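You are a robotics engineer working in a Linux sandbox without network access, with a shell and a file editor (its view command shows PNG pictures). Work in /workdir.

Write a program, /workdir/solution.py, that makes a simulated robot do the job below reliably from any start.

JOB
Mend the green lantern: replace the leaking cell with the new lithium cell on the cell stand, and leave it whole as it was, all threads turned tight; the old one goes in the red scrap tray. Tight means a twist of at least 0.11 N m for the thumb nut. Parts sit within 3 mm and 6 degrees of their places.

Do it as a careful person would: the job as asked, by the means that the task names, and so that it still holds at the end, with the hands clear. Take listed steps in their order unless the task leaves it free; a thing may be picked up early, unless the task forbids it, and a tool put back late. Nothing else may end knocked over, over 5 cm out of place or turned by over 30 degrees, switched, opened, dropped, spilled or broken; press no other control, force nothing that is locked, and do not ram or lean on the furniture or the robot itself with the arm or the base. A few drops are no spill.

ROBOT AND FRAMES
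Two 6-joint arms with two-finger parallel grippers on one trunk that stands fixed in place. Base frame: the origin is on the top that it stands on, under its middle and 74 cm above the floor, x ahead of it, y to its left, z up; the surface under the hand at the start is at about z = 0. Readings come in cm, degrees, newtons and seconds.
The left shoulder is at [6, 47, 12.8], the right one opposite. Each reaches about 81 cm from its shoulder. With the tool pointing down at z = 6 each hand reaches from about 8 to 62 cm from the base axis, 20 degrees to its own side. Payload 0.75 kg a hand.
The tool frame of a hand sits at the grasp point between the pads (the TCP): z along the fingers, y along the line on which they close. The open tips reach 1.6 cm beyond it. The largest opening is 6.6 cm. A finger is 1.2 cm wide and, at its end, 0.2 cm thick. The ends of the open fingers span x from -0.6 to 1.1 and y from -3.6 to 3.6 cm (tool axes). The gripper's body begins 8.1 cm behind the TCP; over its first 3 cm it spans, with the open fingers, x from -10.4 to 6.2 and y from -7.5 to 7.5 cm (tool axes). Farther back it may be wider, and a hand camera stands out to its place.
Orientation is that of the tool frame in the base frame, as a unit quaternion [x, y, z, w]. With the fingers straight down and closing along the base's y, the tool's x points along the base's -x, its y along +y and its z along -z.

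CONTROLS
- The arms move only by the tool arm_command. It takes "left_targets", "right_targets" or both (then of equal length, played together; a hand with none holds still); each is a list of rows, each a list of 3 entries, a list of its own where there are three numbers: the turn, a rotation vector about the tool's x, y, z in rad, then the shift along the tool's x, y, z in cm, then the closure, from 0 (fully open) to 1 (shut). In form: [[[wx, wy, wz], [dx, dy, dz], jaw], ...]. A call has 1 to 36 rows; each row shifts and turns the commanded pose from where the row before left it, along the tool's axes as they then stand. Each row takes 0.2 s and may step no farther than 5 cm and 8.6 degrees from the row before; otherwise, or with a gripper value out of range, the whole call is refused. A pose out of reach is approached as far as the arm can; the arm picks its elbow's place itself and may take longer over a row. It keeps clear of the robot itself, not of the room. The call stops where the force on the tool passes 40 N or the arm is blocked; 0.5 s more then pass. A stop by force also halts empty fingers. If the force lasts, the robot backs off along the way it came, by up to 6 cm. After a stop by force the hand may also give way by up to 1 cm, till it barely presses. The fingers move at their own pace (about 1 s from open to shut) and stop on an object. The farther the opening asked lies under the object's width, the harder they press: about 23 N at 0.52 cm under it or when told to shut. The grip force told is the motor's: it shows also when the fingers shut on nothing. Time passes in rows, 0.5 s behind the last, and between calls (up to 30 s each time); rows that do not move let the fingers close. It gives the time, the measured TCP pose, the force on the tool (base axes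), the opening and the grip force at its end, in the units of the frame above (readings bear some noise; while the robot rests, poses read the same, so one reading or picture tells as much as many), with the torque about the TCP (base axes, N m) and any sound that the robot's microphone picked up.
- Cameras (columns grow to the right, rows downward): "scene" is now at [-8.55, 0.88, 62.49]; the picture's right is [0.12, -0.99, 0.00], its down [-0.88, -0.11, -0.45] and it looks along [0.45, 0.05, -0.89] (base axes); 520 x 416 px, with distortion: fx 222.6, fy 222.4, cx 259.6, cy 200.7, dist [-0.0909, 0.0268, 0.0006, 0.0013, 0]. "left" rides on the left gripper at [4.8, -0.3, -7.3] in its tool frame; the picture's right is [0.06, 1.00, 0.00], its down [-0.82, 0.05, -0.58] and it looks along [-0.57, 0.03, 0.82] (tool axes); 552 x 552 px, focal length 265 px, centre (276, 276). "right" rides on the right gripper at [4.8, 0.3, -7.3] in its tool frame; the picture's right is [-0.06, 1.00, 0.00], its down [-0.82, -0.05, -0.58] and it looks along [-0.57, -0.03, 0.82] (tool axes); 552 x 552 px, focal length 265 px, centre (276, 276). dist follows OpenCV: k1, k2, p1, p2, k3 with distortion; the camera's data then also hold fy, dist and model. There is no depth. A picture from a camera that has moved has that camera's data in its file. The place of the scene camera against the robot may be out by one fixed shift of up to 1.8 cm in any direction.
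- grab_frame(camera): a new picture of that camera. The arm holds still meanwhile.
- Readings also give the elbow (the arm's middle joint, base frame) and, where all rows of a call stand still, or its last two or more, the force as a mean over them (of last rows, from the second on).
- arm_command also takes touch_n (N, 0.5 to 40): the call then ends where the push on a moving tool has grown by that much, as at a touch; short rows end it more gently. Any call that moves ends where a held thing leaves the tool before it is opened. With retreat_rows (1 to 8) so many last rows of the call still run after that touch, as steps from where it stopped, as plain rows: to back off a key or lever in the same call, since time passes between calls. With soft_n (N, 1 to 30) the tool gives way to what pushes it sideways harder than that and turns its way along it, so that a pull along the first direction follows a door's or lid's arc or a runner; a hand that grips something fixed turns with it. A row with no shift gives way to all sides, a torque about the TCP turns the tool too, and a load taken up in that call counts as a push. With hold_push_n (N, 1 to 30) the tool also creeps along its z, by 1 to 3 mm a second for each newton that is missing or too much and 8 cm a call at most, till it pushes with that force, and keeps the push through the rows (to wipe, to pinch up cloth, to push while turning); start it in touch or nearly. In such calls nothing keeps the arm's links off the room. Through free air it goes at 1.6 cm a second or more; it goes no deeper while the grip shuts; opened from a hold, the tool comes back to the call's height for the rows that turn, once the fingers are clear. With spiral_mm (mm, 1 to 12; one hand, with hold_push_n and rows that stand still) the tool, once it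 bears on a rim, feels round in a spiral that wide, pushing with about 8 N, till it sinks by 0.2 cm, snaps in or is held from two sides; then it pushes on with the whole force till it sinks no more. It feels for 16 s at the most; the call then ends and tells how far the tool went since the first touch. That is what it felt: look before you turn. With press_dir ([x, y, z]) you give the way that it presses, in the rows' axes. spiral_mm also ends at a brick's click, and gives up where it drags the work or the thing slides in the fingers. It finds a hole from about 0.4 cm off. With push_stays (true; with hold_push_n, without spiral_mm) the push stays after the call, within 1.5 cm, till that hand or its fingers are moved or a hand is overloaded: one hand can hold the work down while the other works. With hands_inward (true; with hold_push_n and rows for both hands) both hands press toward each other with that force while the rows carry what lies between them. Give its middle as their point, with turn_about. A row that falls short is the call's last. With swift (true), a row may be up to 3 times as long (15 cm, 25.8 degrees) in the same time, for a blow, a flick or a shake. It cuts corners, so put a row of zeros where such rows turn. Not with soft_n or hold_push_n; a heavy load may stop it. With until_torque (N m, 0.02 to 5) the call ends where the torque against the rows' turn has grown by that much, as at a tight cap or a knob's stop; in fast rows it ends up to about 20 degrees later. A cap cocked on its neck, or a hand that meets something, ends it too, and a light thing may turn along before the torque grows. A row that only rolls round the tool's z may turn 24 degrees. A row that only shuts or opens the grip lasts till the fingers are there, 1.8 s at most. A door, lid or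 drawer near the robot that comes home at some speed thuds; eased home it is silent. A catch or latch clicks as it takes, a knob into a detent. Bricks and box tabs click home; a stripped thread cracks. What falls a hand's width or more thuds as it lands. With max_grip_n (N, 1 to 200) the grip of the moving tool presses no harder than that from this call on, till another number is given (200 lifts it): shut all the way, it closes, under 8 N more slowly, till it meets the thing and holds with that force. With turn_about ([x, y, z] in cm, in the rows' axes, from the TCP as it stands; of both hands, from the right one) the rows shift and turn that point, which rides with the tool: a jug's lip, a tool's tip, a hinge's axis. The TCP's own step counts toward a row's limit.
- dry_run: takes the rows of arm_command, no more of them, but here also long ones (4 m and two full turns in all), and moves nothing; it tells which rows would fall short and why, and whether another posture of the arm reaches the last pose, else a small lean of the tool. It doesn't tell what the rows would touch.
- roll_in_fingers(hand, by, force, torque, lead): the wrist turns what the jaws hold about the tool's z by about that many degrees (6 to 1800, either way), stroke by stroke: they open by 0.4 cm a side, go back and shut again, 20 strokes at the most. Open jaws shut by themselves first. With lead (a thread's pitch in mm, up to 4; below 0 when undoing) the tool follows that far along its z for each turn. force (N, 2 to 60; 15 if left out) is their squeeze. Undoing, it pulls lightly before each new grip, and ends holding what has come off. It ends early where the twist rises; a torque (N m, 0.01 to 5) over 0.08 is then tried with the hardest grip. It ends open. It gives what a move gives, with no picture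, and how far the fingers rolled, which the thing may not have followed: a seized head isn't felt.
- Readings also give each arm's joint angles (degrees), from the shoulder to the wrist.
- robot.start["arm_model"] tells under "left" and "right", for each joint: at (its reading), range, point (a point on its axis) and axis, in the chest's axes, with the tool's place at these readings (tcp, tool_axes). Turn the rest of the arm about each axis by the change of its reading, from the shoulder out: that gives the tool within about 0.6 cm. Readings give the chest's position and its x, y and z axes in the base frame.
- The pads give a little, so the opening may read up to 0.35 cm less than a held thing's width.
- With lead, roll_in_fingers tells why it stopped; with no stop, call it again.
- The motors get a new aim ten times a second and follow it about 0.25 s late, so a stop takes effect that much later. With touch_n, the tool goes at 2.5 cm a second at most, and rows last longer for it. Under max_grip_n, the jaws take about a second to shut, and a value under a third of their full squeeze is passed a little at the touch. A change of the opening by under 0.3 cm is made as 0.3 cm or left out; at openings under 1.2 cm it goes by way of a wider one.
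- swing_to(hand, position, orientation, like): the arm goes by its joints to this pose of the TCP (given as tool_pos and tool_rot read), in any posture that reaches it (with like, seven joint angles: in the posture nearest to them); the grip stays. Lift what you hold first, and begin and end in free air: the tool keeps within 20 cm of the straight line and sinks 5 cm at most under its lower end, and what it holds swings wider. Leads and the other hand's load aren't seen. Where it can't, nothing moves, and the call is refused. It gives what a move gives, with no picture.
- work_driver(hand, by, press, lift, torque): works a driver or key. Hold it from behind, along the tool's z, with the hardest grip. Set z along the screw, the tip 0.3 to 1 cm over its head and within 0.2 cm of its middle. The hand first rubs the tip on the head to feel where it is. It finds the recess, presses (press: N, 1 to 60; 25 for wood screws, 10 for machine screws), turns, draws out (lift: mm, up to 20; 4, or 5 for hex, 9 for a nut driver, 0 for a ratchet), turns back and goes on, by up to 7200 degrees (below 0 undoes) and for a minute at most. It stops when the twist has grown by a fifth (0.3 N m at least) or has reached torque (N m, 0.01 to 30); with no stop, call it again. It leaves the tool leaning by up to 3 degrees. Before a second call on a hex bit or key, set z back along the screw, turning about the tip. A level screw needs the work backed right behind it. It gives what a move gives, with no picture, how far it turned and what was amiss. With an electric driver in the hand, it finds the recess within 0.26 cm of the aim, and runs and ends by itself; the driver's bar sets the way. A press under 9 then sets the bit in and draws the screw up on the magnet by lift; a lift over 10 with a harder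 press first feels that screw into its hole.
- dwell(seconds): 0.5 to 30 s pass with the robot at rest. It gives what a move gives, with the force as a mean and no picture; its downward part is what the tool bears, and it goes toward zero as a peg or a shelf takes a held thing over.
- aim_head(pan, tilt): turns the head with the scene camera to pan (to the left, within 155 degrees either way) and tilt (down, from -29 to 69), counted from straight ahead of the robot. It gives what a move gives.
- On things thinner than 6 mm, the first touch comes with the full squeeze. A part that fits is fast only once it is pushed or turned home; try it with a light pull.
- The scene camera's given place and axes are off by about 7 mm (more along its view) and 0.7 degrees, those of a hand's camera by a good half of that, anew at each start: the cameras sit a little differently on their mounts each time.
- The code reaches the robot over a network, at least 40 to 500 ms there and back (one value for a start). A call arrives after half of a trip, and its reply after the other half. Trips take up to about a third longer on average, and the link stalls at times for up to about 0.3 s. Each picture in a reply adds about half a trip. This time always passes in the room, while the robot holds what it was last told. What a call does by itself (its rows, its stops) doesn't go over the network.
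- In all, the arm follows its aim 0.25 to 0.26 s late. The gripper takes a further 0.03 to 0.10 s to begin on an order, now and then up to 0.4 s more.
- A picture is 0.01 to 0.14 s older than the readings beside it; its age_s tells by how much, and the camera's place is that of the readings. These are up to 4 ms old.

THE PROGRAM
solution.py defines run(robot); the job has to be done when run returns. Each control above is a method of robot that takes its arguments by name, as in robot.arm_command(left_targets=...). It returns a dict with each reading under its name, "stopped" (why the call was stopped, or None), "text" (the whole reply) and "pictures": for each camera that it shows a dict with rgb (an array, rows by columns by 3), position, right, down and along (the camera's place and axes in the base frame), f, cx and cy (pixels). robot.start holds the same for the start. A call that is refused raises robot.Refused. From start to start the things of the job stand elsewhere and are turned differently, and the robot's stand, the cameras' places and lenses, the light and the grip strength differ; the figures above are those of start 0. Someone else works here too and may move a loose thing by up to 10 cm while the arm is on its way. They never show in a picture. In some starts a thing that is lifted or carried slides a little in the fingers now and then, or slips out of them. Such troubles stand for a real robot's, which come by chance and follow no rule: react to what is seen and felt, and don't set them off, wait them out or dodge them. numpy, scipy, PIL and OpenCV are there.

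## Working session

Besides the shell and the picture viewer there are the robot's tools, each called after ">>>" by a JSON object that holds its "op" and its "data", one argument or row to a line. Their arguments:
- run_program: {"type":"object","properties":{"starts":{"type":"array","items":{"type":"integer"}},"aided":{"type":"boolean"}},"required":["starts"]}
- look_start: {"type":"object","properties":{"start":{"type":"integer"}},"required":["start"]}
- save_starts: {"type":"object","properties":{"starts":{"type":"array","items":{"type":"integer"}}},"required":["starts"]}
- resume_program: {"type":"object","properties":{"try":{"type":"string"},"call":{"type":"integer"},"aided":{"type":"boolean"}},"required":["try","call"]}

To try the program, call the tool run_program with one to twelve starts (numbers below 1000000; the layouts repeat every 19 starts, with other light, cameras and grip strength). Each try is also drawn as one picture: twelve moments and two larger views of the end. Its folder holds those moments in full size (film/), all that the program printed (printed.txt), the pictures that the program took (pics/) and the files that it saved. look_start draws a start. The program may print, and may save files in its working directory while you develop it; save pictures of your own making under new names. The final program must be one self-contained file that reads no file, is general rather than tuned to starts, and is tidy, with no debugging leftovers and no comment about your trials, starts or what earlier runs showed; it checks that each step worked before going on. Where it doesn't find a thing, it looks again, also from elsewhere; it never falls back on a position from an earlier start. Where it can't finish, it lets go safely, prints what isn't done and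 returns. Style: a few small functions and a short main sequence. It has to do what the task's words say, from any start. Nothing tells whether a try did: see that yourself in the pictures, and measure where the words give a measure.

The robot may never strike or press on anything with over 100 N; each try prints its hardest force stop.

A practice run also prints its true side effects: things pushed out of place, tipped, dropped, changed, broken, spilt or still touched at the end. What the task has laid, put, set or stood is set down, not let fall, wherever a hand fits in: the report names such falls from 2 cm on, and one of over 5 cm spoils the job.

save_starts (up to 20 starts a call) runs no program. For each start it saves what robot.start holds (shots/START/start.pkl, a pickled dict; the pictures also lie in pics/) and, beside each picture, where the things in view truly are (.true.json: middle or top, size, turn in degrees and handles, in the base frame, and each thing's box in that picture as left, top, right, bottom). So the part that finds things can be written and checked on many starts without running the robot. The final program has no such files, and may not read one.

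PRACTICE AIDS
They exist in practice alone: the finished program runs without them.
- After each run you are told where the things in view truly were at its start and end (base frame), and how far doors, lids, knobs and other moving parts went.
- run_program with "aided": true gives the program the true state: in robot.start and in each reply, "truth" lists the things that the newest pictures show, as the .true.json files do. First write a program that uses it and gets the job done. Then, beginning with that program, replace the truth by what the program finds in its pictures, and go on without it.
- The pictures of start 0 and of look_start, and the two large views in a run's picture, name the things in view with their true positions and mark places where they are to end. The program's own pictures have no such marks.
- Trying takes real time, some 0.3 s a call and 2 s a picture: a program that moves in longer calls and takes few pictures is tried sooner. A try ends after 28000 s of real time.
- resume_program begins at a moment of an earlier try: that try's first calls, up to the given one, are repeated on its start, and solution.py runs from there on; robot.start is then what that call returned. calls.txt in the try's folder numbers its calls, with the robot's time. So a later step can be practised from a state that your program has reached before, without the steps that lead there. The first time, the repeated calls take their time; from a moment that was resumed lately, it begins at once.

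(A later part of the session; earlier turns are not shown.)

```bash
cd /workdir && cat dev/p3.py dev/p4.py
```

```text
# ---------------------------------------------------------------- arms

JOINTS = [0, 1, 3, 4, 5, 6]
REST = np.radians([60, 20, 70, 0, 90, 0])
PLAY = np.radians([0.12, 0.4, 0.35, 0.12, 0.2, 0.15])       # dead band of each joint
PLAY_PER_CM = np.radians([0, 0.013, 0, 0, 0, 0])            # its growth with the arm's lever
SAG_PER_CM = np.radians([0, -0.02, 0, 0, 0, 0])
MARGIN = np.radians([1, 1, 1, 1, 1, 5])                     # kept from the joints' limits
WIDEST, CLEAR_Z = 6.6, 16.5


class Arm:
    """One arm: its kinematics with the joints' reading errors, and moves that allow for friction."""

    def __init__(self, robot, side):
        self.robot, self.side = robot, side
        model = robot.start['arm_model'][side]
        chest = frame(robot.start['chest position'], np.transpose(robot.start['chest axes']))
        self.zero, self.limits = np.radians(model['at'])[JOINTS], np.radians(model['range'])[JOINTS]
        self.pivots = apply(chest, model['point'])[JOINTS]
        self.axes = unit(np.array(model['axis'])[JOINTS] @ chest[:3, :3].T)
        self.home = chest @ frame(model['tcp'], Rotation.from_matrix(np.transpose(model['tool_axes'])).as_matrix())
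        self.skews = np.cross(np.eye(3), self.axes[:, None])
        self.sign = 1 if side == 'left' else -1
        along = unit(np.array([-0.574, 0.035 * self.sign, 0.818]))
        down = unit(np.cross(along, [0.06 * self.sign, 0.998, 0]))
        self.mount = frame([4.8, -0.3 * self.sign, -7.3], np.c_[np.cross(down, along), down, along])
        self.errors = np.zeros(18)      # joint offsets, joint slopes, camera mount
        self.mount_doubt, self.sightings, self.landmarks = None, [], []
        self.read(robot.start)
        self.aim, self.aim_doubt = self.q.copy(), 1.0       # the commanded pose cannot be read
        self.play, self.closure, self.load, self.load_width = PLAY.copy(), 0.0, None, 0.0

    def chain(self, q):
        """The tool pose and its Jacobian at some joint angles."""
        R, t, pivots, axes = np.eye(3), np.zeros(3), [], []
        for K, axis, pivot, angle in zip(self.skews, self.axes, self.pivots, q - self.zero):
            pivots.append(R @ pivot + t)
            axes.append(R @ axis)
            R = R @ (np.eye(3) + np.sin(angle) * K + (1 - np.cos(angle)) * K @ K)
            t = pivots[-1] - R @ pivot
        T = frame(t, R) @ self.home
        return T, np.c_[np.cross(axes, T[:3, 3] - pivots), axes].T

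    def corrected(self, q, errors=None):
        errors = self.errors if errors is None else errors
        return self.chain(q + errors[:6] + errors[6:12] * (q - REST))

    def camera(self, q, errors):
        return self.corrected(q, errors)[0] @ self.mount @ nudge(errors[12:18])

    @property
    def pose(self):
        return self.corrected(self.q)[0]

    @property
    def clear_height(self):
        return CLEAR_Z + max(3.0, self.load.held[2, 3] if self.load else 0)

    @property
    def holding(self):
        return self.load and abs(self.opening - self.load_width) < 0.25 and 'left the tool' not in (self.stopped or '')

    def span(self, place):
        return norm(place[..., :2] - self.pivots[0, :2], axis=-1)

    def bearing(self, place):
        return np.degrees(np.arctan2(*(place[:2] - self.pivots[0, :2])[::-1]))

    def solve(self, T, near=None):
        """Joint readings that put the tool at a pose, or None."""
        q = near
        if near is None:
            q = REST.copy()
            q[0] = np.radians(self.bearing(T[:3, 3] - 20 * T[:3, 2])) * self.axes[0, 2]
            q[5] = twist(inv(self.corrected(q)[0]) @ T)[5] * (self.axes[5] @ self.home[:3, 2])
        for _ in range(40):
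            at, J = self.corrected(q)
            miss = np.r_[T[:3, 3] - at[:3, 3], at[:3, :3] @ twist(inv(at) @ T)[3:]]
            if np.abs(miss * [1, 1, 1, 20, 20, 20]).max() < 1e-3:
                return wrap(q, 2 * np.pi) if near is None else q
            step = np.linalg.lstsq(J, miss, rcond=1e-6)[0]
            q = q + step / max(1, np.abs(step).max() / 0.3)
        return None

    def reaches(self, T):
        q = self.solve(T)
        return (q is not None and q[2] > 0.3 and q[4] > 0.2
                and np.all((q > self.limits[:, 0] + MARGIN) & (q < self.limits[:, 1] - MARGIN)))

    def within_reach(self, T):
        """The pose, drawn toward the shoulder as far as is needed."""
        inward = unit((self.pivots[0] - T[:3, 3]) * [1, 1, 0])
        for shift in range(30):
            if self.reaches(frame(shift * inward) @ T):
                return frame(shift * inward) @ T
        raise Trouble('a place is out of reach')

    def rolled_to(self, T, degrees):
        """The pose, turned about the tool's axis until the last joint reads some angle."""
        if not self.reaches(T):
            raise Trouble('a place is out of reach')
        return self.corrected(np.r_[self.solve(T)[:5], np.radians(degrees)])[0]

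    def read(self, reply):
        q = np.radians(reply[f'{self.side}_joint angles'])[JOINTS]
        T, J = self.chain(q)
        miss = reply[f'{self.side}_tool_pos'] - T[:3, 3]
        self.q = q + J[:3].T @ np.linalg.solve(J[:3] @ J[:3].T + 300 * np.eye(3), miss)
        self.opening, self.stopped = reply[f'{self.side}_grip_width'], reply.get('stopped')
        self.torque = np.array(reply[f'{self.side}_ft_torque'])

    def command(self, steps, **options):
        """Plays steps of the tool (shift, then turn) until they end or the robot stops them."""
        rows = [[list(map(float, step[3:])), list(map(float, step[:3])), self.closure] for step in steps]
        for i in range(0, len(rows), 36):
            self.read(self.robot.arm_command(**{f'{self.side}_targets': rows[i:i + 36]}, **options))
            if self.stopped:
                break
        if self.stopped or 'hold_push_n' in options:
            self.aim, self.aim_doubt = self.q.copy(), 1.0
        if self.stopped and 'until_torque' not in options:
            raise Trouble(f'the {self.side} arm was stopped: {self.stopped}')

    def slack(self, q, way):
        """How far the joints' aims have to lead them, going some way."""
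        T, J = self.chain(q)
        lever = np.abs(J[2] - 10 * np.cross(J[3:].T, T[:3, 2])[:, 2])
        return SAG_PER_CM * lever + (self.play + PLAY_PER_CM * lever) * way

    def move(self, T, speed=12.0, free=True):
        """Goes to a pose in a straight line; a free move also teaches the friction model."""
        goal, start = self.solve(T), self.pose[:3, 3]
        if goal is None:
            raise Trouble('a place is out of reach')
        swing = np.degrees(norm(goal - self.q)) / min(25, 4 * speed)
        t = np.linspace(0, 1, int(2.7 + max(norm(T[:3, 3] - start) / speed, swing) / 0.2))
        t, path = t * t * (3 - 2 * t), [self.q]
        for share in t[1:]:
            between = self.q + share * (goal - self.q)
            q = self.solve(frame(start + share * (T[:3, 3] - start), self.corrected(between)[0][:3, :3]), between)
            path.append(between if q is None else q)
        way = np.clip(np.diff(path, axis=0) / np.diff(t)[:, None] / np.radians(0.06), -1, 1)
        aims = [q + self.slack(q, w) for q, w in zip(path, np.r_[way[:1], way])]
        aims += [aims[-1], aims[-1], goal + self.slack(goal, 0)]
        poses = [self.chain(q)[0] for q in [self.aim] + aims]
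        steps = [twist(inv(a) @ b) for a, b in zip(poses, poses[1:])]
        parts = [int(max(norm(step[:3]) / 4.9, norm(step[3:]) / 0.148)) + 1 for step in steps]
        self.aim = aims[-1]
        self.command([step / n for step, n in zip(steps, parts) for _ in range(n)])
        if free:
            miss = np.clip((goal - self.q) * np.abs(way[-1]), -0.03, 0.03)
            self.aim = self.aim - (0.4 + 0.5 * self.aim_doubt) * miss
            self.play = np.clip(self.play + 0.1 * (1 - self.aim_doubt) * miss * way[-1], 0, 2 * PLAY)
            self.aim_doubt /= 3

    def settle(self, T, tolerance=0.1, speed=5.0):
        """Repeats a move until the tool rests within a tolerance of the pose."""
        for tries in range(8):
            self.move(T, speed)
            miss = T[:3, 3] - self.pose[:3, 3]
            if norm(miss * [1, 1, 0.5]) < tolerance:
                return
            if tries and max(norm(miss[:2]), -miss[2]) > 0.55:
                self.aim_doubt = 1.0
                raise Trouble(f'something is in the way of the {self.side} hand')

    def travel(self, T):
        """Goes to a pose by way of a height at which the hand and its load clear everything."""
        here, goal, climb = self.pose, self.solve(T), 3.0 if self.load else 6.0
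        if goal is None or apart(here, T) > 1.5 or abs(goal - self.q)[5] > 0.2 or lean(inv(here) @ T) > 10:
            for end, speed in ((here, climb), (T, 8.0)):
                if end[2, 3] < self.clear_height - 0.5:
                    self.move(self.within_reach(up(end, self.clear_height - end[2, 3])), speed)
        self.move(T, climb if T[2, 3] < self.clear_height - 0.5 else 8.0)

    def roll(self, degrees, step=22.0, **options):
        """Turns the tool about its own axis, clockwise seen from behind."""
        n = int(abs(degrees) / step) + 1
        self.aim[5] += np.radians(degrees) * np.sign(self.axes[5] @ self.home[:3, 2])
        self.command([np.r_[np.zeros(5), np.radians(degrees) / n]] * n, **options)

    def grip(self, opening):
        self.closure = float(np.clip(1 - opening / WIDEST, 0, 1))
        self.command([np.zeros(6)])

    def look(self, mask=True):
        self.read(self.robot.dwell(seconds=0.5))
        picture = self.robot.grab_frame(camera=self.side)['pictures'][self.side]
        view = View(picture, self.camera(self.q, self.errors))
        for side in (1, -1) if mask else ():
            view.blank(apply(self.pose, (FINGER_MASK + [0, self.opening / 2, 0]) * [1, side, 1]))
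        return view

    def stow(self):
        """Takes the hand up and out of the scene camera's way."""
        self.travel(pointing(self.pivots[0] * [1, 1, 0] + [26, 0, 25], -20 * self.sign))

    def align_camera(self):
        """Finds how the camera sits on the hand from the outline of the fingers."""
        shots = []
        for opening in (2.6, WIDEST):
            self.grip(opening)
            shots.append((self.look(mask=False), *finger_outline(self.opening)))
        prior, x = np.diag(np.r_[[0.35] * 3, [0.007] * 3] ** -2.0), np.zeros(6)
        for reach in (35, 20, 10, 4, 2, 2):
            rows = []
            for view, points, tangents in shots:
                tool = view.pose @ inv(nudge(x)) @ inv(self.mount)
                pixels, normals = view.trace(points, tangents, tool)
                offsets = np.arange(-reach, reach + 0.01, 0.25)
                miss, slope = crest(view.across(pixels, normals, offsets)[0].mean(2), offsets, 0.5)
                J = [((view.pixels(apply(view.pose @ inv(self.mount @ nudge(x + e)), points)) - pixels) * normals).sum(1)
                     for e in 1e-4 * np.eye(6)]
                rows.append(np.c_[np.transpose(J) / 1e-4, miss, slope > 0.15])
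            rows = np.vstack(rows)
            step, information = robust_step(rows[:, :6], rows[:, 6], rows[:, 7], reach, prior, x)
            x = x + step
        self.mount, self.mount_doubt = self.mount @ nudge(x), inv(information)

    def learn(self, fit):
        """Adds a sighting of the newest landmark, solves for the arm's errors and gives its pose."""
        doubt = 4 * inv(fit.information) + np.diag([0.03, 0.03, 0.03, 0.001, 0.001, 0.002]) ** 2
        self.sightings.append((self.q, inv(fit.pose) @ self.camera(self.q, self.errors),
                               np.linalg.cholesky(inv(doubt)).T, len(self.landmarks) - 1))

        def misses(x):
            marks = [upright([a, b, 0], yaw) for a, b, yaw in x[18:].reshape(-1, 3)]
            return np.concatenate([weight @ twist(seen @ inv(self.camera(q, x)) @ marks[k])
                                   for q, seen, weight, k in self.sightings])

        prior = inv(block_diag(np.diag(np.radians([1, 1, 1, 4, 3, 5] + [0.8] * 6) ** 2), self.mount_doubt,
                               np.diag([5.0, 5.0, 30.0] * len(self.landmarks)) ** 2))
        x, expected = np.r_[self.errors, np.ravel(self.landmarks)], np.r_[np.zeros(18), np.ravel(self.landmarks)]
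        for _ in range(3):
            miss = misses(x)
            J = np.transpose([(misses(x + e) - miss) / 1e-5 for e in 1e-5 * np.eye(len(x))])
            x = x - np.linalg.solve(J.T @ J + prior, J.T @ miss + prior @ (x - expected))
        self.errors, self.landmarks = x[:18], list(x[18:].reshape(-1, 3))
        return upright([x[-3], x[-2], 0], x[-1])


def finger_outline(opening):
    """Points and tangents on the edges that both fingers show against the table."""
    points, tangents = [], []
    for side in (1, -1):
        corners = (FINGER_EDGE + [0, opening / 2, 0]) * [1, side, 1]
        for i, first, last, n in ((0, 0.25, 0.95, 16), (2, 0.15, 0.85, 8), (3, 0.03, 0.95, 24)):
            points.append(corners[i] + np.outer(np.linspace(first, last, n), corners[i + 1] - corners[i]))
            tangents.append(np.tile(side * unit(corners[i + 1] - corners[i]), (n, 1)))
    return np.vstack(points), np.vstack(tangents)


# ---------------------------------------------------------------- things on the table

def ring(colour, radius, z, n=8):
    return [(colour, radius * np.cos(a), radius * np.sin(a), z) for a in np.arange(n) * 2 * np.pi / n]


def pairs(colour, toward, beside, z):
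    return [(colour, toward, beside, z), (colour, toward, -beside, z)]


# Colour marks: (colour, cm toward the camera, cm to the side, height).
STACK_MARKS = (pairs('green', 1.5, 1.6, 9.8) + pairs('green', 0, 2.2, 9.8) + pairs('dark', 2.8, 1.5, 0.4)
               + pairs('other', 0, 4.5, 9.8) + [('green', 2.2, 0, 9.8), ('other', -4.5, 0, 9.8)])
LANTERN_MARKS = [(c, a, b, z + COVER_SEAT) for c, a, b, z in STACK_MARKS] + pairs('green', 2.8, 0.8, 0.4)
BASE_MARKS = pairs('green', 2.6, 1.2, 0.5) + pairs('green', 2.6, 1.2, 3) + ring('green', 2.7, 4.2) + ring('other', 6.5, 2, 6)
NUT_MARKS = ring('dark', 0.9, 1.6, 6) + pairs('dark', 1.2, 0.5, 0.6) + ring('other', 2.8, 0.8, 6)
NEW_MARKS = sum((pairs('blue', 0.9, 0.3, z) for z in (0.6, 1.7, 2.8, 3.9)), pairs('other', 0, 1.8, 1.5) + pairs('other', 0, 1.8, 4))
OLD_MARKS = ring('brown', 0.65, 6.47, 6) + pairs('table', 0, 1.8, 6.4)
TRAY_MARKS = ring('red', 2, 1) + ring('red', 4.5, 1.5) + ring('red', 6.5, 2, 16)

PAD = np.array([0.25, 0, 0.9])      # the middle of the grip in the tool frame
HAND = np.array([[(-10.4, -7.5, -24), (6.2, 7.5, -8.1)], [(3, -2.5, -9), (6.5, 2.5, -6)],
                 [(-3, -7, -8.1), (3, 7, -2)], [(-1.5, -4, -2), (1.6, 4, 1.6)]])
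POLE = [drum(7, 0, 45)]
GOOD_FIT, SURE_FIT, WORK_SPAN = 0.5, 0.75, 47.5
CELL_PITCH = 7                      # the lean that keeps the gripper's body off the rod


class Thing:
    """A thing that stands on the table, has a seat (x, z) on the lantern, or is held."""

    def __init__(self, name, shape, marks, width=0.0, grip=0.0, seat=None, pitch=0):
        self.name, self.shape, self.marks = name, shape, marks
        self.width, self.grip, self.seat, self.pitch = width, grip, seat, pitch
        self.pose = self.held = None
        self.berth = seat       # the seat that it may fall into, should it slip from the fingers
        self.proud = 0.0        # how much higher than its place it was last seen
        self.top = max(s.z1 for s in shape)
        self.round = shape[0].hx == shape[0].hy

    @property
    def place(self):
        return self.pose[:3, 3]


class Bench:
    """What is known of the table, and the ways of looking at it."""

    def __init__(self, robot):
        self.robot = robot
        self.arms = [Arm(robot, 'left'), Arm(robot, 'right')]
        self.lantern = Thing('lantern', BASE, LANTERN_MARKS, 5.8, 13.3)
        self.nut = Thing('thumb nut', NUT, NUT_MARKS, 3.0, 1.35, (0, NUT_SEAT))
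        self.stack = Thing('cover', STACK, STACK_MARKS, 5.6, 2.6, (0, COVER_SEAT))
        self.old = Thing('leaking cell', OLD_CELL, OLD_MARKS, 1.8, 5.7, (SOCKET_X, CELL_SEAT), CELL_PITCH)
        self.kept = Thing('sound cell', NEW_CELL, NEW_MARKS, seat=(-SOCKET_X, CELL_SEAT))
        self.new = Thing('new cell', NEW_CELL, NEW_MARKS, 1.8, 5.7, pitch=CELL_PITCH)
        self.tray = Thing('tray', TRAY, TRAY_MARKS)
        self.things = [self.lantern, self.nut, self.stack, self.old, self.kept, self.new, self.tray]
        self.arm = self.home = self.overview = None
        self.scene_shift = np.zeros(3)

    def parts(self, thing):
        return [thing] + [t for t in self.things if t.seat and thing is self.lantern]

    def outline(self, thing):
        """A thing's shape, with all that sits on it."""
        return thing.shape + [s for t in self.parts(thing)[1:] for s in shifted(t.shape, t.seat[1], t.seat[0])]

    def others(self, thing):
        for arm in self.arms:
            if arm.load:
                self.note(arm.load, arm.pose @ arm.load.held)
        return [(t.shape, t.pose) for t in self.things if t.pose is not None and t not in self.parts(thing)]

    def note(self, thing, pose):
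        thing.pose = pose
        for part in self.parts(thing)[1:]:
            part.pose = pose @ frame([part.seat[0], 0, part.seat[1]])

    def unload(self, arm, seat):
        """Notes that an arm's load now has a seat, or else stands below the hand."""
        thing, at = arm.load, arm.pose @ arm.load.held
        arm.load, thing.seat = None, seat
        self.note(thing, upright(at[:3, 3] * [1, 1, 0], heading(at)))
        self.note(self.lantern, self.lantern.pose)

    def nearest_arm(self, place):
        return min(self.arms, key=lambda arm: arm.span(place))

    def survey(self, pan=0):
        """Takes a picture of the whole table, with the hands out of the way."""
        for arm in self.arms:
            arm.stow()
        self.robot.aim_head(pan=pan, tilt=56)
        picture = self.robot.grab_frame(camera='scene')['pictures']['scene']
        axes = np.transpose([picture['right'], picture['down'], picture['along']])
        self.overview = View(picture, frame(picture['position'] + self.scene_shift, axes))

    def marks(self, thing):
        return BASE_MARKS if thing is self.lantern and not self.stack.seat else thing.marks

    def spot(self, view, thing):
        """A rough pose from the thing's colours, or None."""
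        place, score = view.spot(self.marks(thing), thing.pose)
        return upright(place, 0 if thing.pose is None else heading(thing.pose)) if score > 0.7 else None

    def search(self, thing):
        """Looks for a thing all over the table."""
        for pan in (0, 20, -20):
            self.survey(pan)
            pose = self.spot(self.overview, thing)
            if pose is not None:
                return self.note(thing, pose)
        raise Trouble(f'the {thing.name} is nowhere to be seen')

    def fit(self, view, thing, guess, tilt=0.005, wide=False):
        yaws = range(-80, 100, 20) if wide and not thing.round else [0]
        rough = 0.15 + 20 * tilt if wide else 0.15
        sigma = [1.5 if wide else 0.4] * 2 + [rough, tilt, tilt, 0.01 if thing.round else 0.15]
        return view.find(self.outline(thing), [guess @ upright([0, 0, 0], yaw) for yaw in yaws], sigma,
                         self.others(thing), 50 if wide else 14)

    def recognise(self, view, thing, tilt=0.005):
        """The fit of a thing where it was, or else wherever its colours show it."""
        best = self.fit(view, thing, thing.pose, tilt)
        for guess, enough in ((thing.pose, SURE_FIT), (None, GOOD_FIT + 0.1)):
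            if best.quality < enough and (guess is not None or (guess := self.spot(view, thing)) is not None):
                fit = self.fit(view, thing, guess, tilt, True)
                if fit.quality > best.quality and view.share(self.marks(thing), fit.pose[:3, 3]) > 0.45:
                    best = fit
        return best

    def measure(self, view, thing):
        """Notes the pose of a standing thing; tells whether the picture shows it."""
        if thing.seat and not self.measure(view, self.lantern):
            return False
        fit = self.fit(view, thing, thing.pose) if thing.seat else self.recognise(view, thing)
        if fit.quality > GOOD_FIT:
            x, y, z = apply(fit.pose, [0, 0, thing.grip])
            self.note(thing, upright([x, y, thing.seat[1] if thing.seat else 0], heading(fit.pose)))
            thing.proud = z - thing.grip - thing.place[2]
        return fit.quality > GOOD_FIT

    def locate(self, arm, thing, yaw=None):
        """Goes over a thing and measures it; if it is not there, looks from elsewhere."""
        for tries in range(7):
            was = thing.pose
            way = arm.bearing(thing.place) + [0, 40, -40][tries % 3] if yaw is None or tries else yaw
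            pitch = np.clip(2 * (arm.span(thing.place) - 52), 0, 25)
            arm.travel(arm.within_reach(pointing([*thing.place[:2], arm.clear_height], way, pitch)))
            if self.measure(arm.look(), thing):
                if apart(was, thing.pose) < 3:
                    return
            elif tries % 3 == 1:
                self.search(self.lantern if thing.seat else thing)
        raise Trouble(f'the {thing.name} cannot be made out')

    def calibrate(self, arm, thing):
        """Learns the errors of an arm's readings from several views of a standing thing."""
        for other in self.arms:
            other.stow()
        if arm.mount_doubt is None:
            arm.align_camera()
        good = 0
        for side, pitch, back, z in 2 * [(0, 0, 5, 24), (-70, 0, 5, 23), (-70, 25, 6, 20), (-20, -12, 1, 21),
                                         (0, 28, 10, 20), (20, 0, 2, 20), (70, 25, 6, 20), (70, -5, 4, 23)]:
            yaw = arm.bearing(thing.place) + side
            tool = arm.within_reach(pointing(thing.place * [1, 1, 0] + turn('z', yaw) @ [-back, 0, z], yaw, pitch))
            arm.travel(tool)
            fit = self.recognise(arm.look(), thing, 0.06 if len(arm.sightings) < 5 else 0.02)
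            if fit.quality < GOOD_FIT:
                continue
            if not good or (good > 3 and apart(fit.pose, thing.pose) > 1):
                arm.landmarks.append([*fit.pose[:2, 3], heading(fit.pose)])
            self.note(thing, arm.learn(fit))
            good += 1
            if good == 8:
                return
        self.search(thing)
        raise Trouble(f'the {arm.side} hand does not see the {thing.name} well')

    def pinpoint(self, arm, point):
        """Measures the lantern from three sides, to place one of its points exactly."""
        self.locate(arm, self.lantern)
        above, weights, places, yaws = apply(self.lantern.pose, point), [], [], []
        for side in (-100, 0, 100):
            arm.travel(pointing([*above[:2], 19], arm.bearing(above) + side))
            view = arm.look()
            fit = self.fit(view, self.lantern, self.lantern.pose)
            places.append(apply(fit.pose, point))
            if fit.quality < GOOD_FIT or norm(places[-1] - above) > 0.6:
                raise Trouble('the lantern has moved')
            ray = unit(places[-1] - view.pose[:3, 3])
            weights.append(np.eye(3) - 0.9 * np.outer(ray, ray))
            yaws.append(wrap(heading(fit.pose) - heading(self.lantern.pose)))
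        place = np.linalg.solve(sum(weights), sum(w @ p for w, p in zip(weights, places)))
        self.note(self.lantern, upright([*place[:2], point[2]], heading(self.lantern.pose) + np.mean(yaws)) @ frame(-np.array(point)))

    def clutter(self, ignore=None):
        """For each point of the table, how far the nearest thing is."""
        view = self.overview
        free = view.sample(view.colours['table'], view.pixels(TABLE))
        if ignore:
            eye = view.pose[:3, 3] - ignore.place
            free |= hidden(TABLE.reshape(-1, 3) - ignore.place, eye, [drum(13, -1, 7), drum(9, 7, 17)], 0).reshape(free.shape)
        free = cv2.medianBlur(free.astype(np.uint8), 3)
        return GRID * cv2.distanceTransform(np.pad(free, 1), cv2.DIST_L2, 5)[1:-1, 1:-1]

    def free_place(self, thing, near, spans):
        """A clear place for a thing, close to a point and within some arms' spans."""
        self.survey()
        radius = thing.shape[0].hx + 3.5
        margins = [self.clutter(thing if thing is self.lantern else None) - radius,
                   norm(TABLE, axis=2) - 16, 42 - TABLE[..., 0]]
        for arm, span in spans:
            margins += [span - arm.span(TABLE), arm.span(TABLE) - 26]
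        for other in self.things:
            if other is not thing and other.pose is not None and not other.seat:
                gap = 14 if other.top > 8 else radius + other.shape[0].hy
                margins.append(norm((TABLE - other.place)[..., :2], axis=2) - gap)
        score = np.min(margins, axis=0).clip(None, 0) - 0.03 * norm((TABLE - near)[..., :2], axis=2)
        return TABLE.reshape(-1, 3)[score.argmax()]

    def roomiest(self, arm, thing, tools):
        """The first of some tool poses that is in reach and leaves room round the hand, or None."""
        points = np.vstack([apply(pose, np.c_[p, np.full(len(p), z)]) for shape, pose in self.others(thing) + [(POLE, np.eye(4))]
                            for s in shape for p in [rim(s, 1.0)[0]] for z in np.arange(s.z1, s.z0, -2)])

        def room(tool):
            p = apply(inv(tool), points)[:, None]
            return min(1.5, np.maximum(HAND[:, 0] - p, p - HAND[:, 1]).max(2).min())

        return max((T for T in tools if arm.reaches(T) and arm.reaches(up(T, 4))), key=room, default=None)
```

```bash
cd /workdir && cat dev/p5.py; cat dev/hook.py; cat dev/mk.sh
```

```text
# ---------------------------------------------------------------- handling

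SIDES = (0, 25, -25, 50, -50, 80, -80, 120, -120, 160, -160)
SLIDES, SWINGS = (0, -0.6, -0.3, 0.3, 0.6, 0.9, 1.2), (0, 4, -4, 9, -9, 15, -15)
PECKS = [(0, 0)] * 2 + [(r * np.cos(a), r * np.sin(a)) for r in (0.16, 0.3) for a in np.radians([0, 180, 60, 240, 120, 300])]


def gripping(thing, pose, yaw, pitch=0):
    return pointing(apply(pose, [0, 0, thing.grip]), yaw, pitch) @ frame(-PAD)


def least_pitch(arm, thing, places):
    """How far the hand has to lean outward to take a thing to some places, or None."""
    for pitch in (thing.pitch, 15, 30, 45):
        if all(arm.reaches(up(gripping(thing, frame(p), arm.bearing(p), pitch), 7)) for p in places):
            return pitch
    return None


def socket_yaws(bench, x):
    """Headings at which the rod passes between the fingers, behind a cell."""
    return heading(bench.lantern.pose) + (180 if x > 0 else 0) + np.array([0, 12, -12])


def choose_grasp(bench, arm, thing, pitch, yaw):
    bearing = arm.bearing(thing.place)
    if yaw is not None:
        yaws = [yaw]
    elif thing is bench.stack:
        yaws = [bearing + wrap(heading(thing.pose) - bearing, 180)]
    elif thing.seat and thing.seat[0]:
        yaws = socket_yaws(bench, thing.seat[0])
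    else:
        yaws = bearing + np.array(SIDES[:3] if pitch > thing.pitch or thing.seat else SIDES)
    tools = [gripping(thing, thing.pose, way, pitch) for way in yaws]
    tool = next(filter(arm.reaches, tools), None) if thing.seat else bench.roomiest(arm, thing, tools)
    if tool is None:
        raise Trouble(f'the {thing.name} is out of reach')
    return tool


def check_hold(bench, arm, swings=(0,), fresh=False):
    """Measures how the load sits in the fingers, where it may have slid or swung; gives the picture."""
    thing, view = arm.load, arm.look()
    shape, screen = (COVER, GLOBE + HOOD) if thing is bench.stack else (bench.outline(thing), [])
    grip, tilt, fits = frame([0, 0, thing.grip]), 0.015 if thing.round else 0.004, {}
    for sunk, swing in product(SLIDES, swings):
        guess = up(arm.pose, -sunk) @ thing.held @ grip @ frame(axes=turn('y', swing))
        fits[sunk, swing] = view.find(shifted(shape, -thing.grip), [guess], [0.08, 0.06, 0.12, tilt, 2 * tilt, 0.01],
                                      [(screen, guess @ inv(grip))] + bench.others(thing), 6, 1)
    if max(fit.quality for fit in fits.values()) < GOOD_FIT and swings != SWINGS:
        return check_hold(bench, arm, SWINGS)
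    sunk, swing = max(fits, key=lambda c: fits[c].quality - (0.06 if thing.round else 0.15) * bool(c[0]) - 0.15 * bool(c[1]))
    if not arm.holding:
        raise Trouble(f'the {thing.name} is not in the hand')
    seen = inv(arm.pose) @ fits[sunk, swing].pose
    if (fresh or sunk or swing) and fits[sunk, swing].quality > GOOD_FIT - 0.1:
        thing.held = frame(seen[:3, 3], (seen if swing else thing.held)[:3, :3]) @ inv(grip)
    return view


def bring(arm, pose):
    """The tool pose that puts the load at a pose."""
    return pose @ inv(arm.load.held)


def load_height(arm):
    return (arm.pose @ arm.load.held)[2, 3]


def pick(bench, arm, thing, pitch=None, yaw=None):
    """Takes a thing and lifts it a little."""
    pitch = pitch or thing.pitch
    arm.grip(WIDEST)
    bench.locate(arm, thing)
    headroom = up(np.eye(4), max(s.z1 for s in bench.outline(thing)) - thing.grip + 2)
    arm.travel(arm.within_reach(headroom @ choose_grasp(bench, arm, thing, pitch, yaw)))
    arm.grip(thing.width + 1.5)
    was = thing.pose
    if not bench.measure(arm.look(), thing) or apart(was, thing.pose) > 1:
        raise Trouble(f'the {thing.name} has moved')
    tool = choose_grasp(bench, arm, thing, pitch, yaw)
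    arm.travel(arm.within_reach(headroom @ tool))
    arm.settle(arm.within_reach(headroom @ tool), 0.15)
    arm.settle(tool, 0.12, 3.0)
    arm.grip(0)
    if abs(arm.opening - thing.width) > 0.5:
        raise Trouble(f'the fingers have missed the {thing.name}')
    held = inv(arm.pose) @ (upright(thing.place, heading(tool)) if thing.round else thing.pose)
    thing.held = frame([0, -apply(held, [0, 0, thing.grip])[1], 0]) @ held
    arm.load, arm.load_width, thing.berth, thing.seat = thing, arm.opening, thing.seat, None
    arm.move(up(tool, 2), 2.0)
    view = check_hold(bench, arm, fresh=True)
    if thing.berth and lifts_lantern(bench, view, arm.pose[2, 3] - tool[2, 3]):
        arm.move(tool, 2.0, free=False)
        release(bench, arm, thing.berth)
        raise Trouble(f'the {thing.name} does not come off')


def lifts_lantern(bench, view, rise):
    standing, lifted = (bench.fit(view, bench.lantern, up(bench.lantern.pose, z)).quality for z in (0, rise))
    return lifted > max(standing, GOOD_FIT)


def lower(arm, pose, beyond=1.0):
    """Lowers the load step by step until it bears on something; gives its height over a pose."""
    height = load_height(arm) - pose[2, 3]
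    for aim in np.linspace(height, -beyond, int(2 + (height + beyond) / 0.5))[1:]:
        arm.move(up(bring(arm, pose), aim), 2.0, free=False)
        before, height = height, load_height(arm) - pose[2, 3]
        if height - aim > 0.45 and before - height < 0.15:
            break
    return height


def release(bench, arm, seat=None):
    """Lets go of the load and draws the fingers up off it."""
    thing, tool = arm.load, arm.pose
    arm.move(tool, 2.0, free=False)
    bench.unload(arm, seat)
    arm.grip(thing.width + 1.5)
    arm.move(arm.within_reach(up(tool, max(s.z1 for s in bench.outline(thing)) - thing.grip + 2.5)), 4.0)


def set_down(bench, arm, place):
    """Stands the load on the table or in the tray."""
    thing = arm.load
    yaws = arm.bearing(place) + np.array(SIDES[:5]) - heading(inv(thing.held))
    tool = bench.roomiest(arm, thing, [bring(arm, upright(place, yaw)) for yaw in yaws])
    if tool is None:
        raise Trouble(f'the place for the {thing.name} is out of reach')
    pose = tool @ thing.held
    arm.travel(up(tool, 2))
    check_hold(bench, arm)
    arm.settle(up(bring(arm, pose), 1), 0.2)
    lower(arm, pose)
    release(bench, arm)
    if not bench.measure(arm.look(), thing):
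        raise Trouble(f'the {thing.name} does not stand where it was put')


def peck(bench, arm, pose, entry):
    """Tries the load on an opening that it meets at some height over a pose, until it goes in."""
    depth, tall = min(1.2, entry + 0.3), arm.load.round and arm.load.top > 2
    for k, shift in enumerate(PECKS):
        check_hold(bench, arm, SWINGS if k and tall else (0,))
        aim = frame([0, 0, entry]) @ pose @ frame([*shift, 0])
        arm.settle(up(bring(arm, aim), 0.6), 0.07)
        if lower(arm, aim, depth) < -min(entry, depth) / 2:
            return
        arm.move(up(bring(arm, aim), 0.8), 3.0, free=False)
    raise Trouble(f'the {arm.load.name} does not go in')


def clear_of_rod(bench, arm, tool):
    """A tool pose over a socket, moved out to where the load can rise past the rod."""
    outward = ((tool @ arm.load.held)[:3, 3] - bench.lantern.place) * [1, 1, 0]
    return arm.within_reach(frame(2 * outward) @ tool)


def insert(bench, arm, seat, entry, yaws):
    """Threads the load onto the rod or into a socket, and gives the pose of its seat."""
    poses = [upright(apply(bench.lantern.pose, [seat[0], 0, seat[1]]), yaw) for yaw in yaws]
    pose = next((p for p in poses if arm.reaches(bring(arm, p))), poses[0])
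    above = up(bring(arm, pose), CLEAR_Z - seat[1])
    arm.travel(arm.within_reach(above @ frame([-arm.load.shape[0].hx, 0, 0])))
    fit = bench.fit(check_hold(bench, arm), bench.lantern, bench.lantern.pose)
    if fit.quality < GOOD_FIT - 0.1 or apart(fit.pose, bench.lantern.pose) > 0.5:
        raise Trouble('the lantern has moved')
    near, arm.load.berth = up(bring(arm, pose), entry + 3), seat
    arm.travel(clear_of_rod(bench, arm, near))
    arm.move(near)
    arm.settle(up(bring(arm, pose), entry + 1.2), 0.2)
    peck(bench, arm, pose, entry)
    return pose


def move_lantern(bench, goal):
    """Carries the whole lantern by its hood, just above the table."""
    arm, lantern = bench.arm, bench.lantern
    pitch = least_pitch(arm, lantern, [lantern.place, goal[:3, 3]])
    if pitch is None:
        raise Trouble('the lantern is out of reach')
    far = max(lantern.pose, goal, key=lambda pose: arm.span(pose[:3, 3]))
    pick(bench, arm, lantern, pitch, arm.bearing(far[:3, 3]) + wrap(heading(lantern.pose) - heading(far)))
    arm.move(up(bring(arm, goal), 1.5), 4.0)
    check_hold(bench, arm)
    arm.settle(up(bring(arm, goal), 1), 0.3)
    lower(arm, goal)
    release(bench, arm)
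    bench.locate(arm, lantern)


@contextmanager
def nut_in_hand(bench, way):
    """Holds the nut for one stroke, and afterwards notes how far along the thread it has come."""
    arm, nut = bench.arm, bench.nut
    tool = pointing(nut.place + [0, 0, nut.grip + PAD[2]], arm.bearing(nut.place))
    tool = arm.rolled_to(tool, 165 * way)
    arm.travel(up(tool, 0.3 if apart(arm.pose, tool) < 0.6 else 3))
    arm.settle(tool, 0.15)
    arm.grip(0)
    if abs(arm.opening - nut.width) > 0.5:
        raise Trouble('the fingers have missed the thumb nut')
    start, yaw = arm.q[5], heading(bench.lantern.pose)
    yield arm
    turned = np.degrees(abs(arm.q[5] - start)) * way
    arm.grip(nut.width + 1.5)
    arm.move(up(arm.pose, 0.6), 3.0)
    arm.roll(-turned)
    if not bench.measure(arm.look(), nut):
        bench.locate(arm, nut)
    turned += wrap(heading(bench.lantern.pose) - yaw, 180)
    nut.seat = (0, nut.seat[1] - PITCH * turned / 360)


def spin_nut(bench, gap):
    """Runs the nut to a height on its thread; tells whether it ran freely."""
    while abs(degrees := (nut_gap(bench) - gap) / PITCH * 360) > 25:
        with nut_in_hand(bench, np.sign(degrees)) as arm:
            arm.roll(0, hold_push_n=7)
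            arm.roll(np.clip(degrees, -330, 330), hold_push_n=7, **({'until_torque': 0.18} if degrees > 0 else {}))
            bound = arm.stopped
        if bound:
            return False
    return True


def nut_gap(bench):
    return bench.nut.seat[1] - NUT_SEAT


# ---------------------------------------------------------------- the steps

def find_things(bench):
    """find the lantern, the new cell and the tray"""
    bench.survey()
    for thing in (bench.lantern, bench.new, bench.tray):
        pose = bench.spot(bench.overview, thing)
        bench.search(thing) if pose is None else bench.note(thing, pose)
    bench.arm = bench.nearest_arm(bench.lantern.place)
    rough = bench.lantern.place
    bench.calibrate(bench.arm, bench.lantern)
    if norm(bench.lantern.place - rough) < 4:
        bench.scene_shift += bench.lantern.place - rough
        for thing in (bench.new, bench.tray):
            bench.note(thing, frame(bench.lantern.place - rough) @ thing.pose)
    bench.home = bench.lantern.pose


def draw_lantern_near(bench):
    """bring the lantern within easy reach"""
    arm, lantern = bench.arm, bench.lantern
    bench.locate(arm, lantern)
    if arm.span(lantern.place) > WORK_SPAN or norm(lantern.place) < 14:
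        move_lantern(bench, upright(bench.free_place(lantern, lantern.place, [(arm, WORK_SPAN - 2)]), heading(lantern.pose)))
        bench.calibrate(arm, lantern)


def shelf(bench, thing):
    arm, lantern = bench.arm, bench.lantern
    return bench.free_place(thing, lantern.place + 15 * unit(arm.pivots[0] - lantern.place), [(arm, WORK_SPAN)])


def take_off_nut(bench):
    """take off the thumb nut"""
    arm, nut = bench.arm, bench.nut
    if not nut.seat:
        return bench.locate(arm, nut)
    place = shelf(bench, nut)
    bench.locate(arm, nut)
    arm.grip(nut.width + 1.5)
    spin_nut(bench, THREAD + 0.09)
    nut.seat = (0, NUT_SEAT + THREAD)
    pick(bench, arm, nut)
    set_down(bench, arm, place)


def take_off_cover(bench):
    """lift off the cover with all that stands on it"""
    arm, stack = bench.arm, bench.stack
    if not stack.seat:
        return bench.locate(arm, stack)
    place = shelf(bench, stack)
    pick(bench, arm, stack)
    arm.move(up(arm.pose, CLEAR_Z - load_height(arm)), 3.0)
    set_down(bench, arm, place)


def tell_cells_apart(bench):
    """find the leaking cell"""
    arm, rust = bench.arm, {}
    arm.grip(WIDEST)
    bench.locate(arm, bench.lantern)
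    for side in (90, -90):
        yaw = heading(bench.lantern.pose) + side
        tool = pointing(bench.lantern.place + [0, 0, 19], yaw)
        if arm.reaches(tool):
            arm.travel(tool)
            view = arm.look()
            if bench.measure(view, bench.lantern):
                for x in (SOCKET_X, -SOCKET_X):
                    top = apply(bench.lantern.pose, [(x + a, b, CELL_SEAT + z) for _, a, b, z in ring('', 0.65, 6.47, 16)])
                    r, _, b = view.sample(view.tone, view.pixels(top)).T
                    rust[x] = np.median(r - b)
                break
    if not rust or np.ptp(list(rust.values())) < 0.15:
        raise Trouble('neither cell looks leaky')
    bench.old.seat, bench.kept.seat = (max(rust, key=rust.get), CELL_SEAT), (min(rust, key=rust.get), CELL_SEAT)
    bench.note(bench.lantern, bench.lantern.pose)


def ready(bench, arm):
    """Gets an arm to work with, the other out of its way."""
    for other in bench.arms:
        if other is not arm:
            other.stow()
    if not arm.sightings:
        bench.calibrate(arm, min(bench.lantern, bench.tray, key=lambda thing: arm.span(thing.place)))
    return arm


def tray_place(bench, arm):
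    """The point of the tray's floor nearest to an arm that is still well inside."""
    inside = apply(inv(bench.tray.pose), arm.pivots[0]).clip([-3, -1, 0], [3, 1, 0])
    return np.r_[apply(bench.tray.pose, inside)[:2], TRAY_FLOOR]


def pick_old_cell(bench, arm, pitch=None):
    seated = bench.old.seat
    pick(bench, arm, bench.old, pitch)
    if seated:
        arm.move(up(arm.pose, SOCKET_TOP + 3 - load_height(arm)), 3.0)
        arm.move(clear_of_rod(bench, arm, arm.pose))


def scrap_old_cell(bench):
    """put the leaking cell in the tray"""
    arm, old, tray = bench.arm, bench.old, bench.tray
    if np.all(abs(apply(inv(tray.pose), old.place)[:2]) < (5, 3)):
        return
    if old.seat and least_pitch(arm, old, [tray.place]) != old.pitch:
        helper = bench.nearest_arm(tray.place)
        place = bench.free_place(old, tray.place, [(arm, 52), (helper, 62)])
        pick_old_cell(bench, arm)
        set_down(bench, arm, place)
    if not old.seat:
        arm = ready(bench, bench.nearest_arm(tray.place))
    bench.locate(arm, tray)
    pick_old_cell(bench, arm, least_pitch(arm, old, [old.place, tray_place(bench, arm)]))
    bench.locate(arm, tray)
    set_down(bench, arm, tray_place(bench, arm))


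def fetch_new_cell(bench):
    """bring the new cell within easy reach"""
    arm, new = bench.arm, bench.new
    if least_pitch(arm, new, [new.place]) != new.pitch:
        helper = ready(bench, bench.nearest_arm(new.place))
        place = bench.free_place(new, new.place, [(arm, 50), (helper, 62)])
        pick(bench, helper, new, least_pitch(helper, new, [new.place, place]))
        set_down(bench, helper, place)


def confirm_seated(bench, thing):
    bench.locate(bench.arm, thing)
    if thing.proud > 0.3:
        raise Trouble(f'the {thing.name} is not home')


def fit_new_cell(bench):
    """put the new cell in the lantern"""
    arm, new, seat = bench.arm, bench.new, (-bench.kept.seat[0], CELL_SEAT)
    if not new.seat:
        fetch_new_cell(bench)
        bench.pinpoint(ready(bench, arm), [seat[0], 0, SOCKET_TOP])
        pick(bench, arm, new)
        pose = insert(bench, arm, seat, SOCKET_TOP - CELL_SEAT, socket_yaws(bench, seat[0]) - heading(inv(new.held)))
        if lower(arm, pose, 0.6) > 0.8:
            raise Trouble('the new cell does not go home')
        release(bench, arm, seat)
    confirm_seated(bench, new)


def fit_cover(bench):
    """put the cover back with all that stands on it"""
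    arm, stack, seat = bench.arm, bench.stack, (0, COVER_SEAT)
    if not stack.seat or stack.proud > 0.3:
        bench.pinpoint(arm, [0, 0, ROD_TOP])
        pick(bench, arm, stack)
        arm.move(up(arm.pose, CLEAR_Z - load_height(arm)), 3.0)
        pose = insert(bench, arm, seat, 7.9, heading(bench.lantern.pose) + np.array([0, 180]))
        if lower(arm, up(pose, 1.4), 0.0) > 0.7:
            raise Trouble('the cover sticks on the rod')
        peck(bench, arm, pose, SOCKET_TOP - COVER_SEAT)
        release(bench, arm, seat)
    confirm_seated(bench, stack)


def fit_nut(bench):
    """put the thumb nut on the rod"""
    arm, nut, seat = bench.arm, bench.nut, (0, NUT_SEAT + THREAD)
    if not nut.seat or nut.proud > 0.3:
        bench.pinpoint(arm, [0, 0, ROD_TOP])
        pick(bench, arm, nut)
        insert(bench, arm, seat, ROD_TOP - seat[1], [arm.bearing(bench.lantern.place) - heading(inv(nut.held))])
        release(bench, arm, seat)
    confirm_seated(bench, nut)


def tighten_nut(bench):
    """turn the thumb nut tight"""
    bench.locate(bench.arm, bench.nut)
    bench.arm.grip(bench.nut.width + 1.5)
    if not spin_nut(bench, 0.01) and nut_gap(bench) > 0.1:
        raise Trouble('the thumb nut binds')
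    for _ in range(2):
        with nut_in_hand(bench, 1) as arm:
            twists = []
            while len(twists) < 60 and min(twists[-2:], default=0) < 0.22:
                arm.roll(5, hold_push_n=10)
                twists.append(arm.torque[2])
        if min(twists[-2:]) >= 0.22:
            return
    raise Trouble('the thumb nut does not get tight')


def put_lantern_back(bench):
    """stand the lantern where it was"""
    lantern = bench.lantern
    if apart(lantern.pose, bench.home) > 2.5 or abs(wrap(heading(lantern.pose) - heading(bench.home))) > 15:
        move_lantern(bench, bench.home)


STEPS = [find_things, draw_lantern_near, take_off_nut, take_off_cover, tell_cells_apart, scrap_old_cell,
         fit_new_cell, fit_cover, fit_nut, tighten_nut, put_lantern_back]


def account_for(bench, arm):
    """Finds out whether a load that has left the fingers has fallen into its seat."""
    thing, at = arm.load, arm.pose @ arm.load.held
    over_seat = thing.berth and apart(at, bench.lantern.pose @ frame([thing.berth[0], 0, 0])) < 1
    bench.unload(arm, thing.berth if over_seat else None)
    draw_back(arm)
    if over_seat and not (bench.measure(arm.look(), thing) or bench.measure(arm.look(), thing)):
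        thing.seat = None
        bench.note(thing, upright(at[:3, 3] * [1, 1, 0]))


def draw_back(arm):
    arm.grip(max(arm.opening, arm.load_width) + 1.5)
    arm.move(arm.within_reach(up(arm.pose, max(0.0, arm.clear_height - arm.pose[2, 3]))), 4.0)


def free_hands(bench):
    """Stands down what the hands hold, and takes them up."""
    for arm in bench.arms:
        if arm.holding:
            arm.move(up(arm.pose, max(0.0, (SOCKET_TOP + 3 if arm.load.pitch else CLEAR_Z) - load_height(arm))), 3.0)
            if apart(arm.pose, bench.lantern.pose) < 4:
                arm.move(clear_of_rod(bench, arm, arm.pose))
            set_down(bench, arm, bench.free_place(arm.load, arm.pose[:3, 3], [(arm, WORK_SPAN)]))
        account_for(bench, arm) if arm.load else draw_back(arm)


def clear_hands(bench):
    """take the hands away"""
    free_hands(bench)
    for arm in bench.arms:
        arm.stow()


def attempt(bench, step, tries=4):
    for k in range(tries):
        try:
            if k:
                free_hands(bench)
            step(bench)
            return True
        except (Trouble, bench.robot.Refused) as trouble:
            print(f'Trying to {step.__doc__}: {trouble}.')
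    return False


def run(robot):
    bench, steps = Bench(robot), list(STEPS)
    while steps and attempt(bench, steps[0]):
        steps.pop(0)
    if not attempt(bench, clear_hands):
        steps.append(clear_hands)
    print('Not done: ' + '; '.join(step.__doc__ for step in steps) + '.' if steps else 'The lantern is mended.')



# ======== development harness ========
import pickle, json, os, sys, time, traceback
np.set_printoptions(suppress=True, linewidth=220, precision=2)
class DEV: calls = 0; pics = []; truth = {}; reply = None; clock = 0
def say(*a): print(f'{DEV.calls:4d}', *[np.round(x, 2) if isinstance(x, (np.ndarray, float, np.floating)) else x for x in a], file=open('log.txt', 'a'))
class Proxy:
    def __init__(s, r): s.r = r; s.start = r.start; s.Refused = r.Refused
    def __getattr__(s, name):
        def call(**kw):
            DEV.calls += 1; r = getattr(s.r, name)(**kw)
            if 'truth' in r and name == 'grab_frame': DEV.truth = r['truth']
            extra = [l for l in r['text'].split('\n') if l.strip() and l != r.get('stopped') and not l.startswith(('left_', 'right_', 'clock', 'chest', 'head', 'left joints', 'right joints', 'stops so far'))]
            if name != 'grab_frame':
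                DEV.reply = r; DEV.clock = r.get('clock')
                if extra or r.get('stopped'): say('   !!', name, r.get('stopped'), *extra)
            else: DEV.pic = r['pictures'][kw['camera']]
            return r
        return call
NAMES = {'lantern': 'lantern base', 'cover': 'cell cover', 'new cell': 'lithium cell', 'sound cell': 'lithium cell', 'tray': 'scrap tray'}
def true_of(thing):
    c = [t for t in DEV.truth if t['name'] == NAMES.get(thing.name, thing.name) and 'centre' in t]
    if not c or thing.pose is None: return ''
    t = min(c, key=lambda t: norm(np.array(t['centre'][:2]) - thing.place[:2]))
    return f"true {t['centre'][:2]} z{t['foot_top_z'][0]} yaw {t['yaw']} tilt {t['tilt']}"
def wrap_(cls, name, after):
    g = globals(); f = getattr(cls, name) if cls else g[name]
    def w(*a, **k):
        out = f(*a, **k); after(out, *a, **k); return out
    setattr(cls, name, w) if cls else g.__setitem__(name, w)
def _move(out, s, T, speed=12, free=True):
    A = s.pose; say(' ', s.side[0], 'move' if free else 'PUSH', T[:3, 3], 'err', A[:3, 3] - T[:3, 3], np.degrees(twist(inv(T) @ A)[3:]).round(1), 'F', DEV.reply[s.side + '_ft_force'], 'w', s.opening)
wrap_(Arm, 'move', _move)
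wrap_(Arm, 'grip', lambda o, s, w: say(' ', s.side[0], 'grip', w, '->', s.opening, DEV.reply[s.side + '_grasp_force'], s.pose[:3, 3]))
wrap_(Arm, 'roll', lambda o, s, d, *a, **k: say(' ', s.side[0], 'roll', d, k, 'q7', np.degrees(s.q[5]), s.pose[:3, 3], 'F', DEV.reply[s.side + '_ft_force'], 'T', s.torque, s.opening))
def _look(v, s, mask=True):
    v.n = len(DEV.pics); DEV.pics.append(dict(rgb=cv2.imencode('.png', v.rgb)[1], f=v.f, pose=v.pose, tool=s.pose, opening=s.opening, side=s.side, call=DEV.calls, truth=DEV.truth, fits=[], load=s.load and s.load.name, held=s.load and s.load.held, clear=np.packbits(v.clear)))
wrap_(Arm, 'look', _look)
def _find(fit, v, shape, guesses, sigma, others=(), *a, **k):
    if hasattr(v, 'n'): DEV.pics[v.n]['fits'].append(dict(shape=[tuple(s) for s in shape], pose=fit.pose, quality=fit.quality, guesses=guesses, sigma=sigma, others=[([tuple(s) for s in sh], p) for sh, p in others]))
    if sigma[1] != 0.06: say('    fit #%s' % getattr(v, 'n', ''), 'n%d' % len(shape), 'wide' if len(guesses) > 1 or sigma[0] > 1 else '', 'q', fit.quality, fit.pose[:3, 3], 'd', fit.pose[:3, 3] - guesses[0][:3, 3], 'yaw', heading(fit.pose), 'lean', lean(fit.pose))
wrap_(View, 'find', _find)
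wrap_(View, 'spot', lambda o, *a: say('    spot', o[0], float(o[1])))
wrap_(Bench, 'measure', lambda o, s, v, t: say('  measure', t.name, o, t.place, heading(t.pose), t.seat and np.array(t.seat), 'proud', t.proud, true_of(t)))
wrap_(Bench, 'pinpoint', lambda o, s, a, p: say('  pinpoint', s.lantern.place, heading(s.lantern.pose), true_of(s.lantern)))
wrap_(Bench, 'calibrate', lambda o, s, a, t: say('  calibrated', a.side, np.degrees(a.errors[:12]), t.place, heading(t.pose), true_of(t)))
wrap_(Bench, 'free_place', lambda o, s, t, *a: say('  free place', t.name, o))
wrap_(None, 'check_hold', lambda o, b, a, *r, **k: say('  hold', a.load.name, apply(a.load.held, [0, 0, a.load.grip]), 'axis', np.degrees(a.load.held[:2, 2]), true_of(a.load), 'est', (a.pose @ a.load.held @ frame([0, 0, a.load.shape[0].z1 / 2]))[:3, 3], 'z', load_height(a), 'w', a.opening))
_Trouble_init = Trouble.__init__
def _ti(s, *a): _Trouble_init(s, *a); say('TROUBLE', *a)
Trouble.__init__ = _ti
def dump(b, k):
    ix = lambda t: None if t is None else b.things.index(t)
    arms = [{**{n: v for n, v in vars(a).items() if n != 'robot'}, 'load': ix(a.load)} for a in b.arms]
    things = [{n: v for n, v in vars(t).items() if n not in ('shape', 'marks')} for t in b.things]
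    rest = {n: v for n, v in vars(b).items() if isinstance(v, (np.ndarray, float, int, bool))}
    pickle.dump(dict(arms=arms, things=things, rest=rest, arm=b.arms.index(b.arm) if b.arm else None, calls=DEV.calls), open(f'state{k}.pkl', 'wb'))
def restore(b, path):
    st = pickle.load(open(path, 'rb')); DEV.calls = st['calls']
    for a, d in zip(b.arms, st['arms']): vars(a).update(d); a.load = None if d['load'] is None else b.things[d['load']]
    for t, d in zip(b.things, st['things']): vars(t).update({n: v for n, v in d.items() if n not in ('grip', 'width')})
    vars(b).update(st['rest']); b.arm = b.arms[st['arm']]
def _step(k, f):
    def w(b):
        dump(b, k) if not os.path.exists(f'state{k}.pkl') else None
        say(f'=== step {k} {f.__name__} clock {DEV.clock}'); return f(b)
    w.__doc__, w.__name__ = f.__doc__, f.__name__
    return w
STEPS[:] = [_step(k, f) for k, f in enumerate(STEPS)]
if RESUME:
    STEPS[:] = STEPS[RESUME[1]:]
    wrap_(Bench, '__init__', lambda o, b, r: restore(b, f'/workdir/runs/{RESUME[0]}/state{RESUME[1]}.pkl'))
_run = globals().get('run')
def run(robot):
    t0 = time.process_time()
    try:
        if _run: _run(Proxy(robot))
        else:
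            b = Bench(Proxy(robot))
            for f in STEPS: f(b)
    except Exception:
        say('CRASH', traceback.format_exc()); print(traceback.format_exc()[-300:])
    finally:
        say('END cpu', time.process_time() - t0, 'pics', len(DEV.pics)); pickle.dump(DEV.pics, open('pics.pkl', 'wb'))
#!/bin/bash
# usage: mk.sh [run step] [extra.py]; builds the development solution
cd /workdir
R=None; [ -n "$2" ] && R="('$1', $2)"
{ cat dev/p1.py dev/p2.py dev/p3.py dev/p4.py dev/p5.py; [ -n "$3" ] && cat $3; echo "RESUME = $R"; cat dev/hook.py; } > solution.py
python3 -m py_compile solution.py
[ -n "$2" ] && python3 -c "import pickle; print('resume at call', pickle.load(open('runs/$1/state$2.pkl','rb'))['calls'])"
true
```

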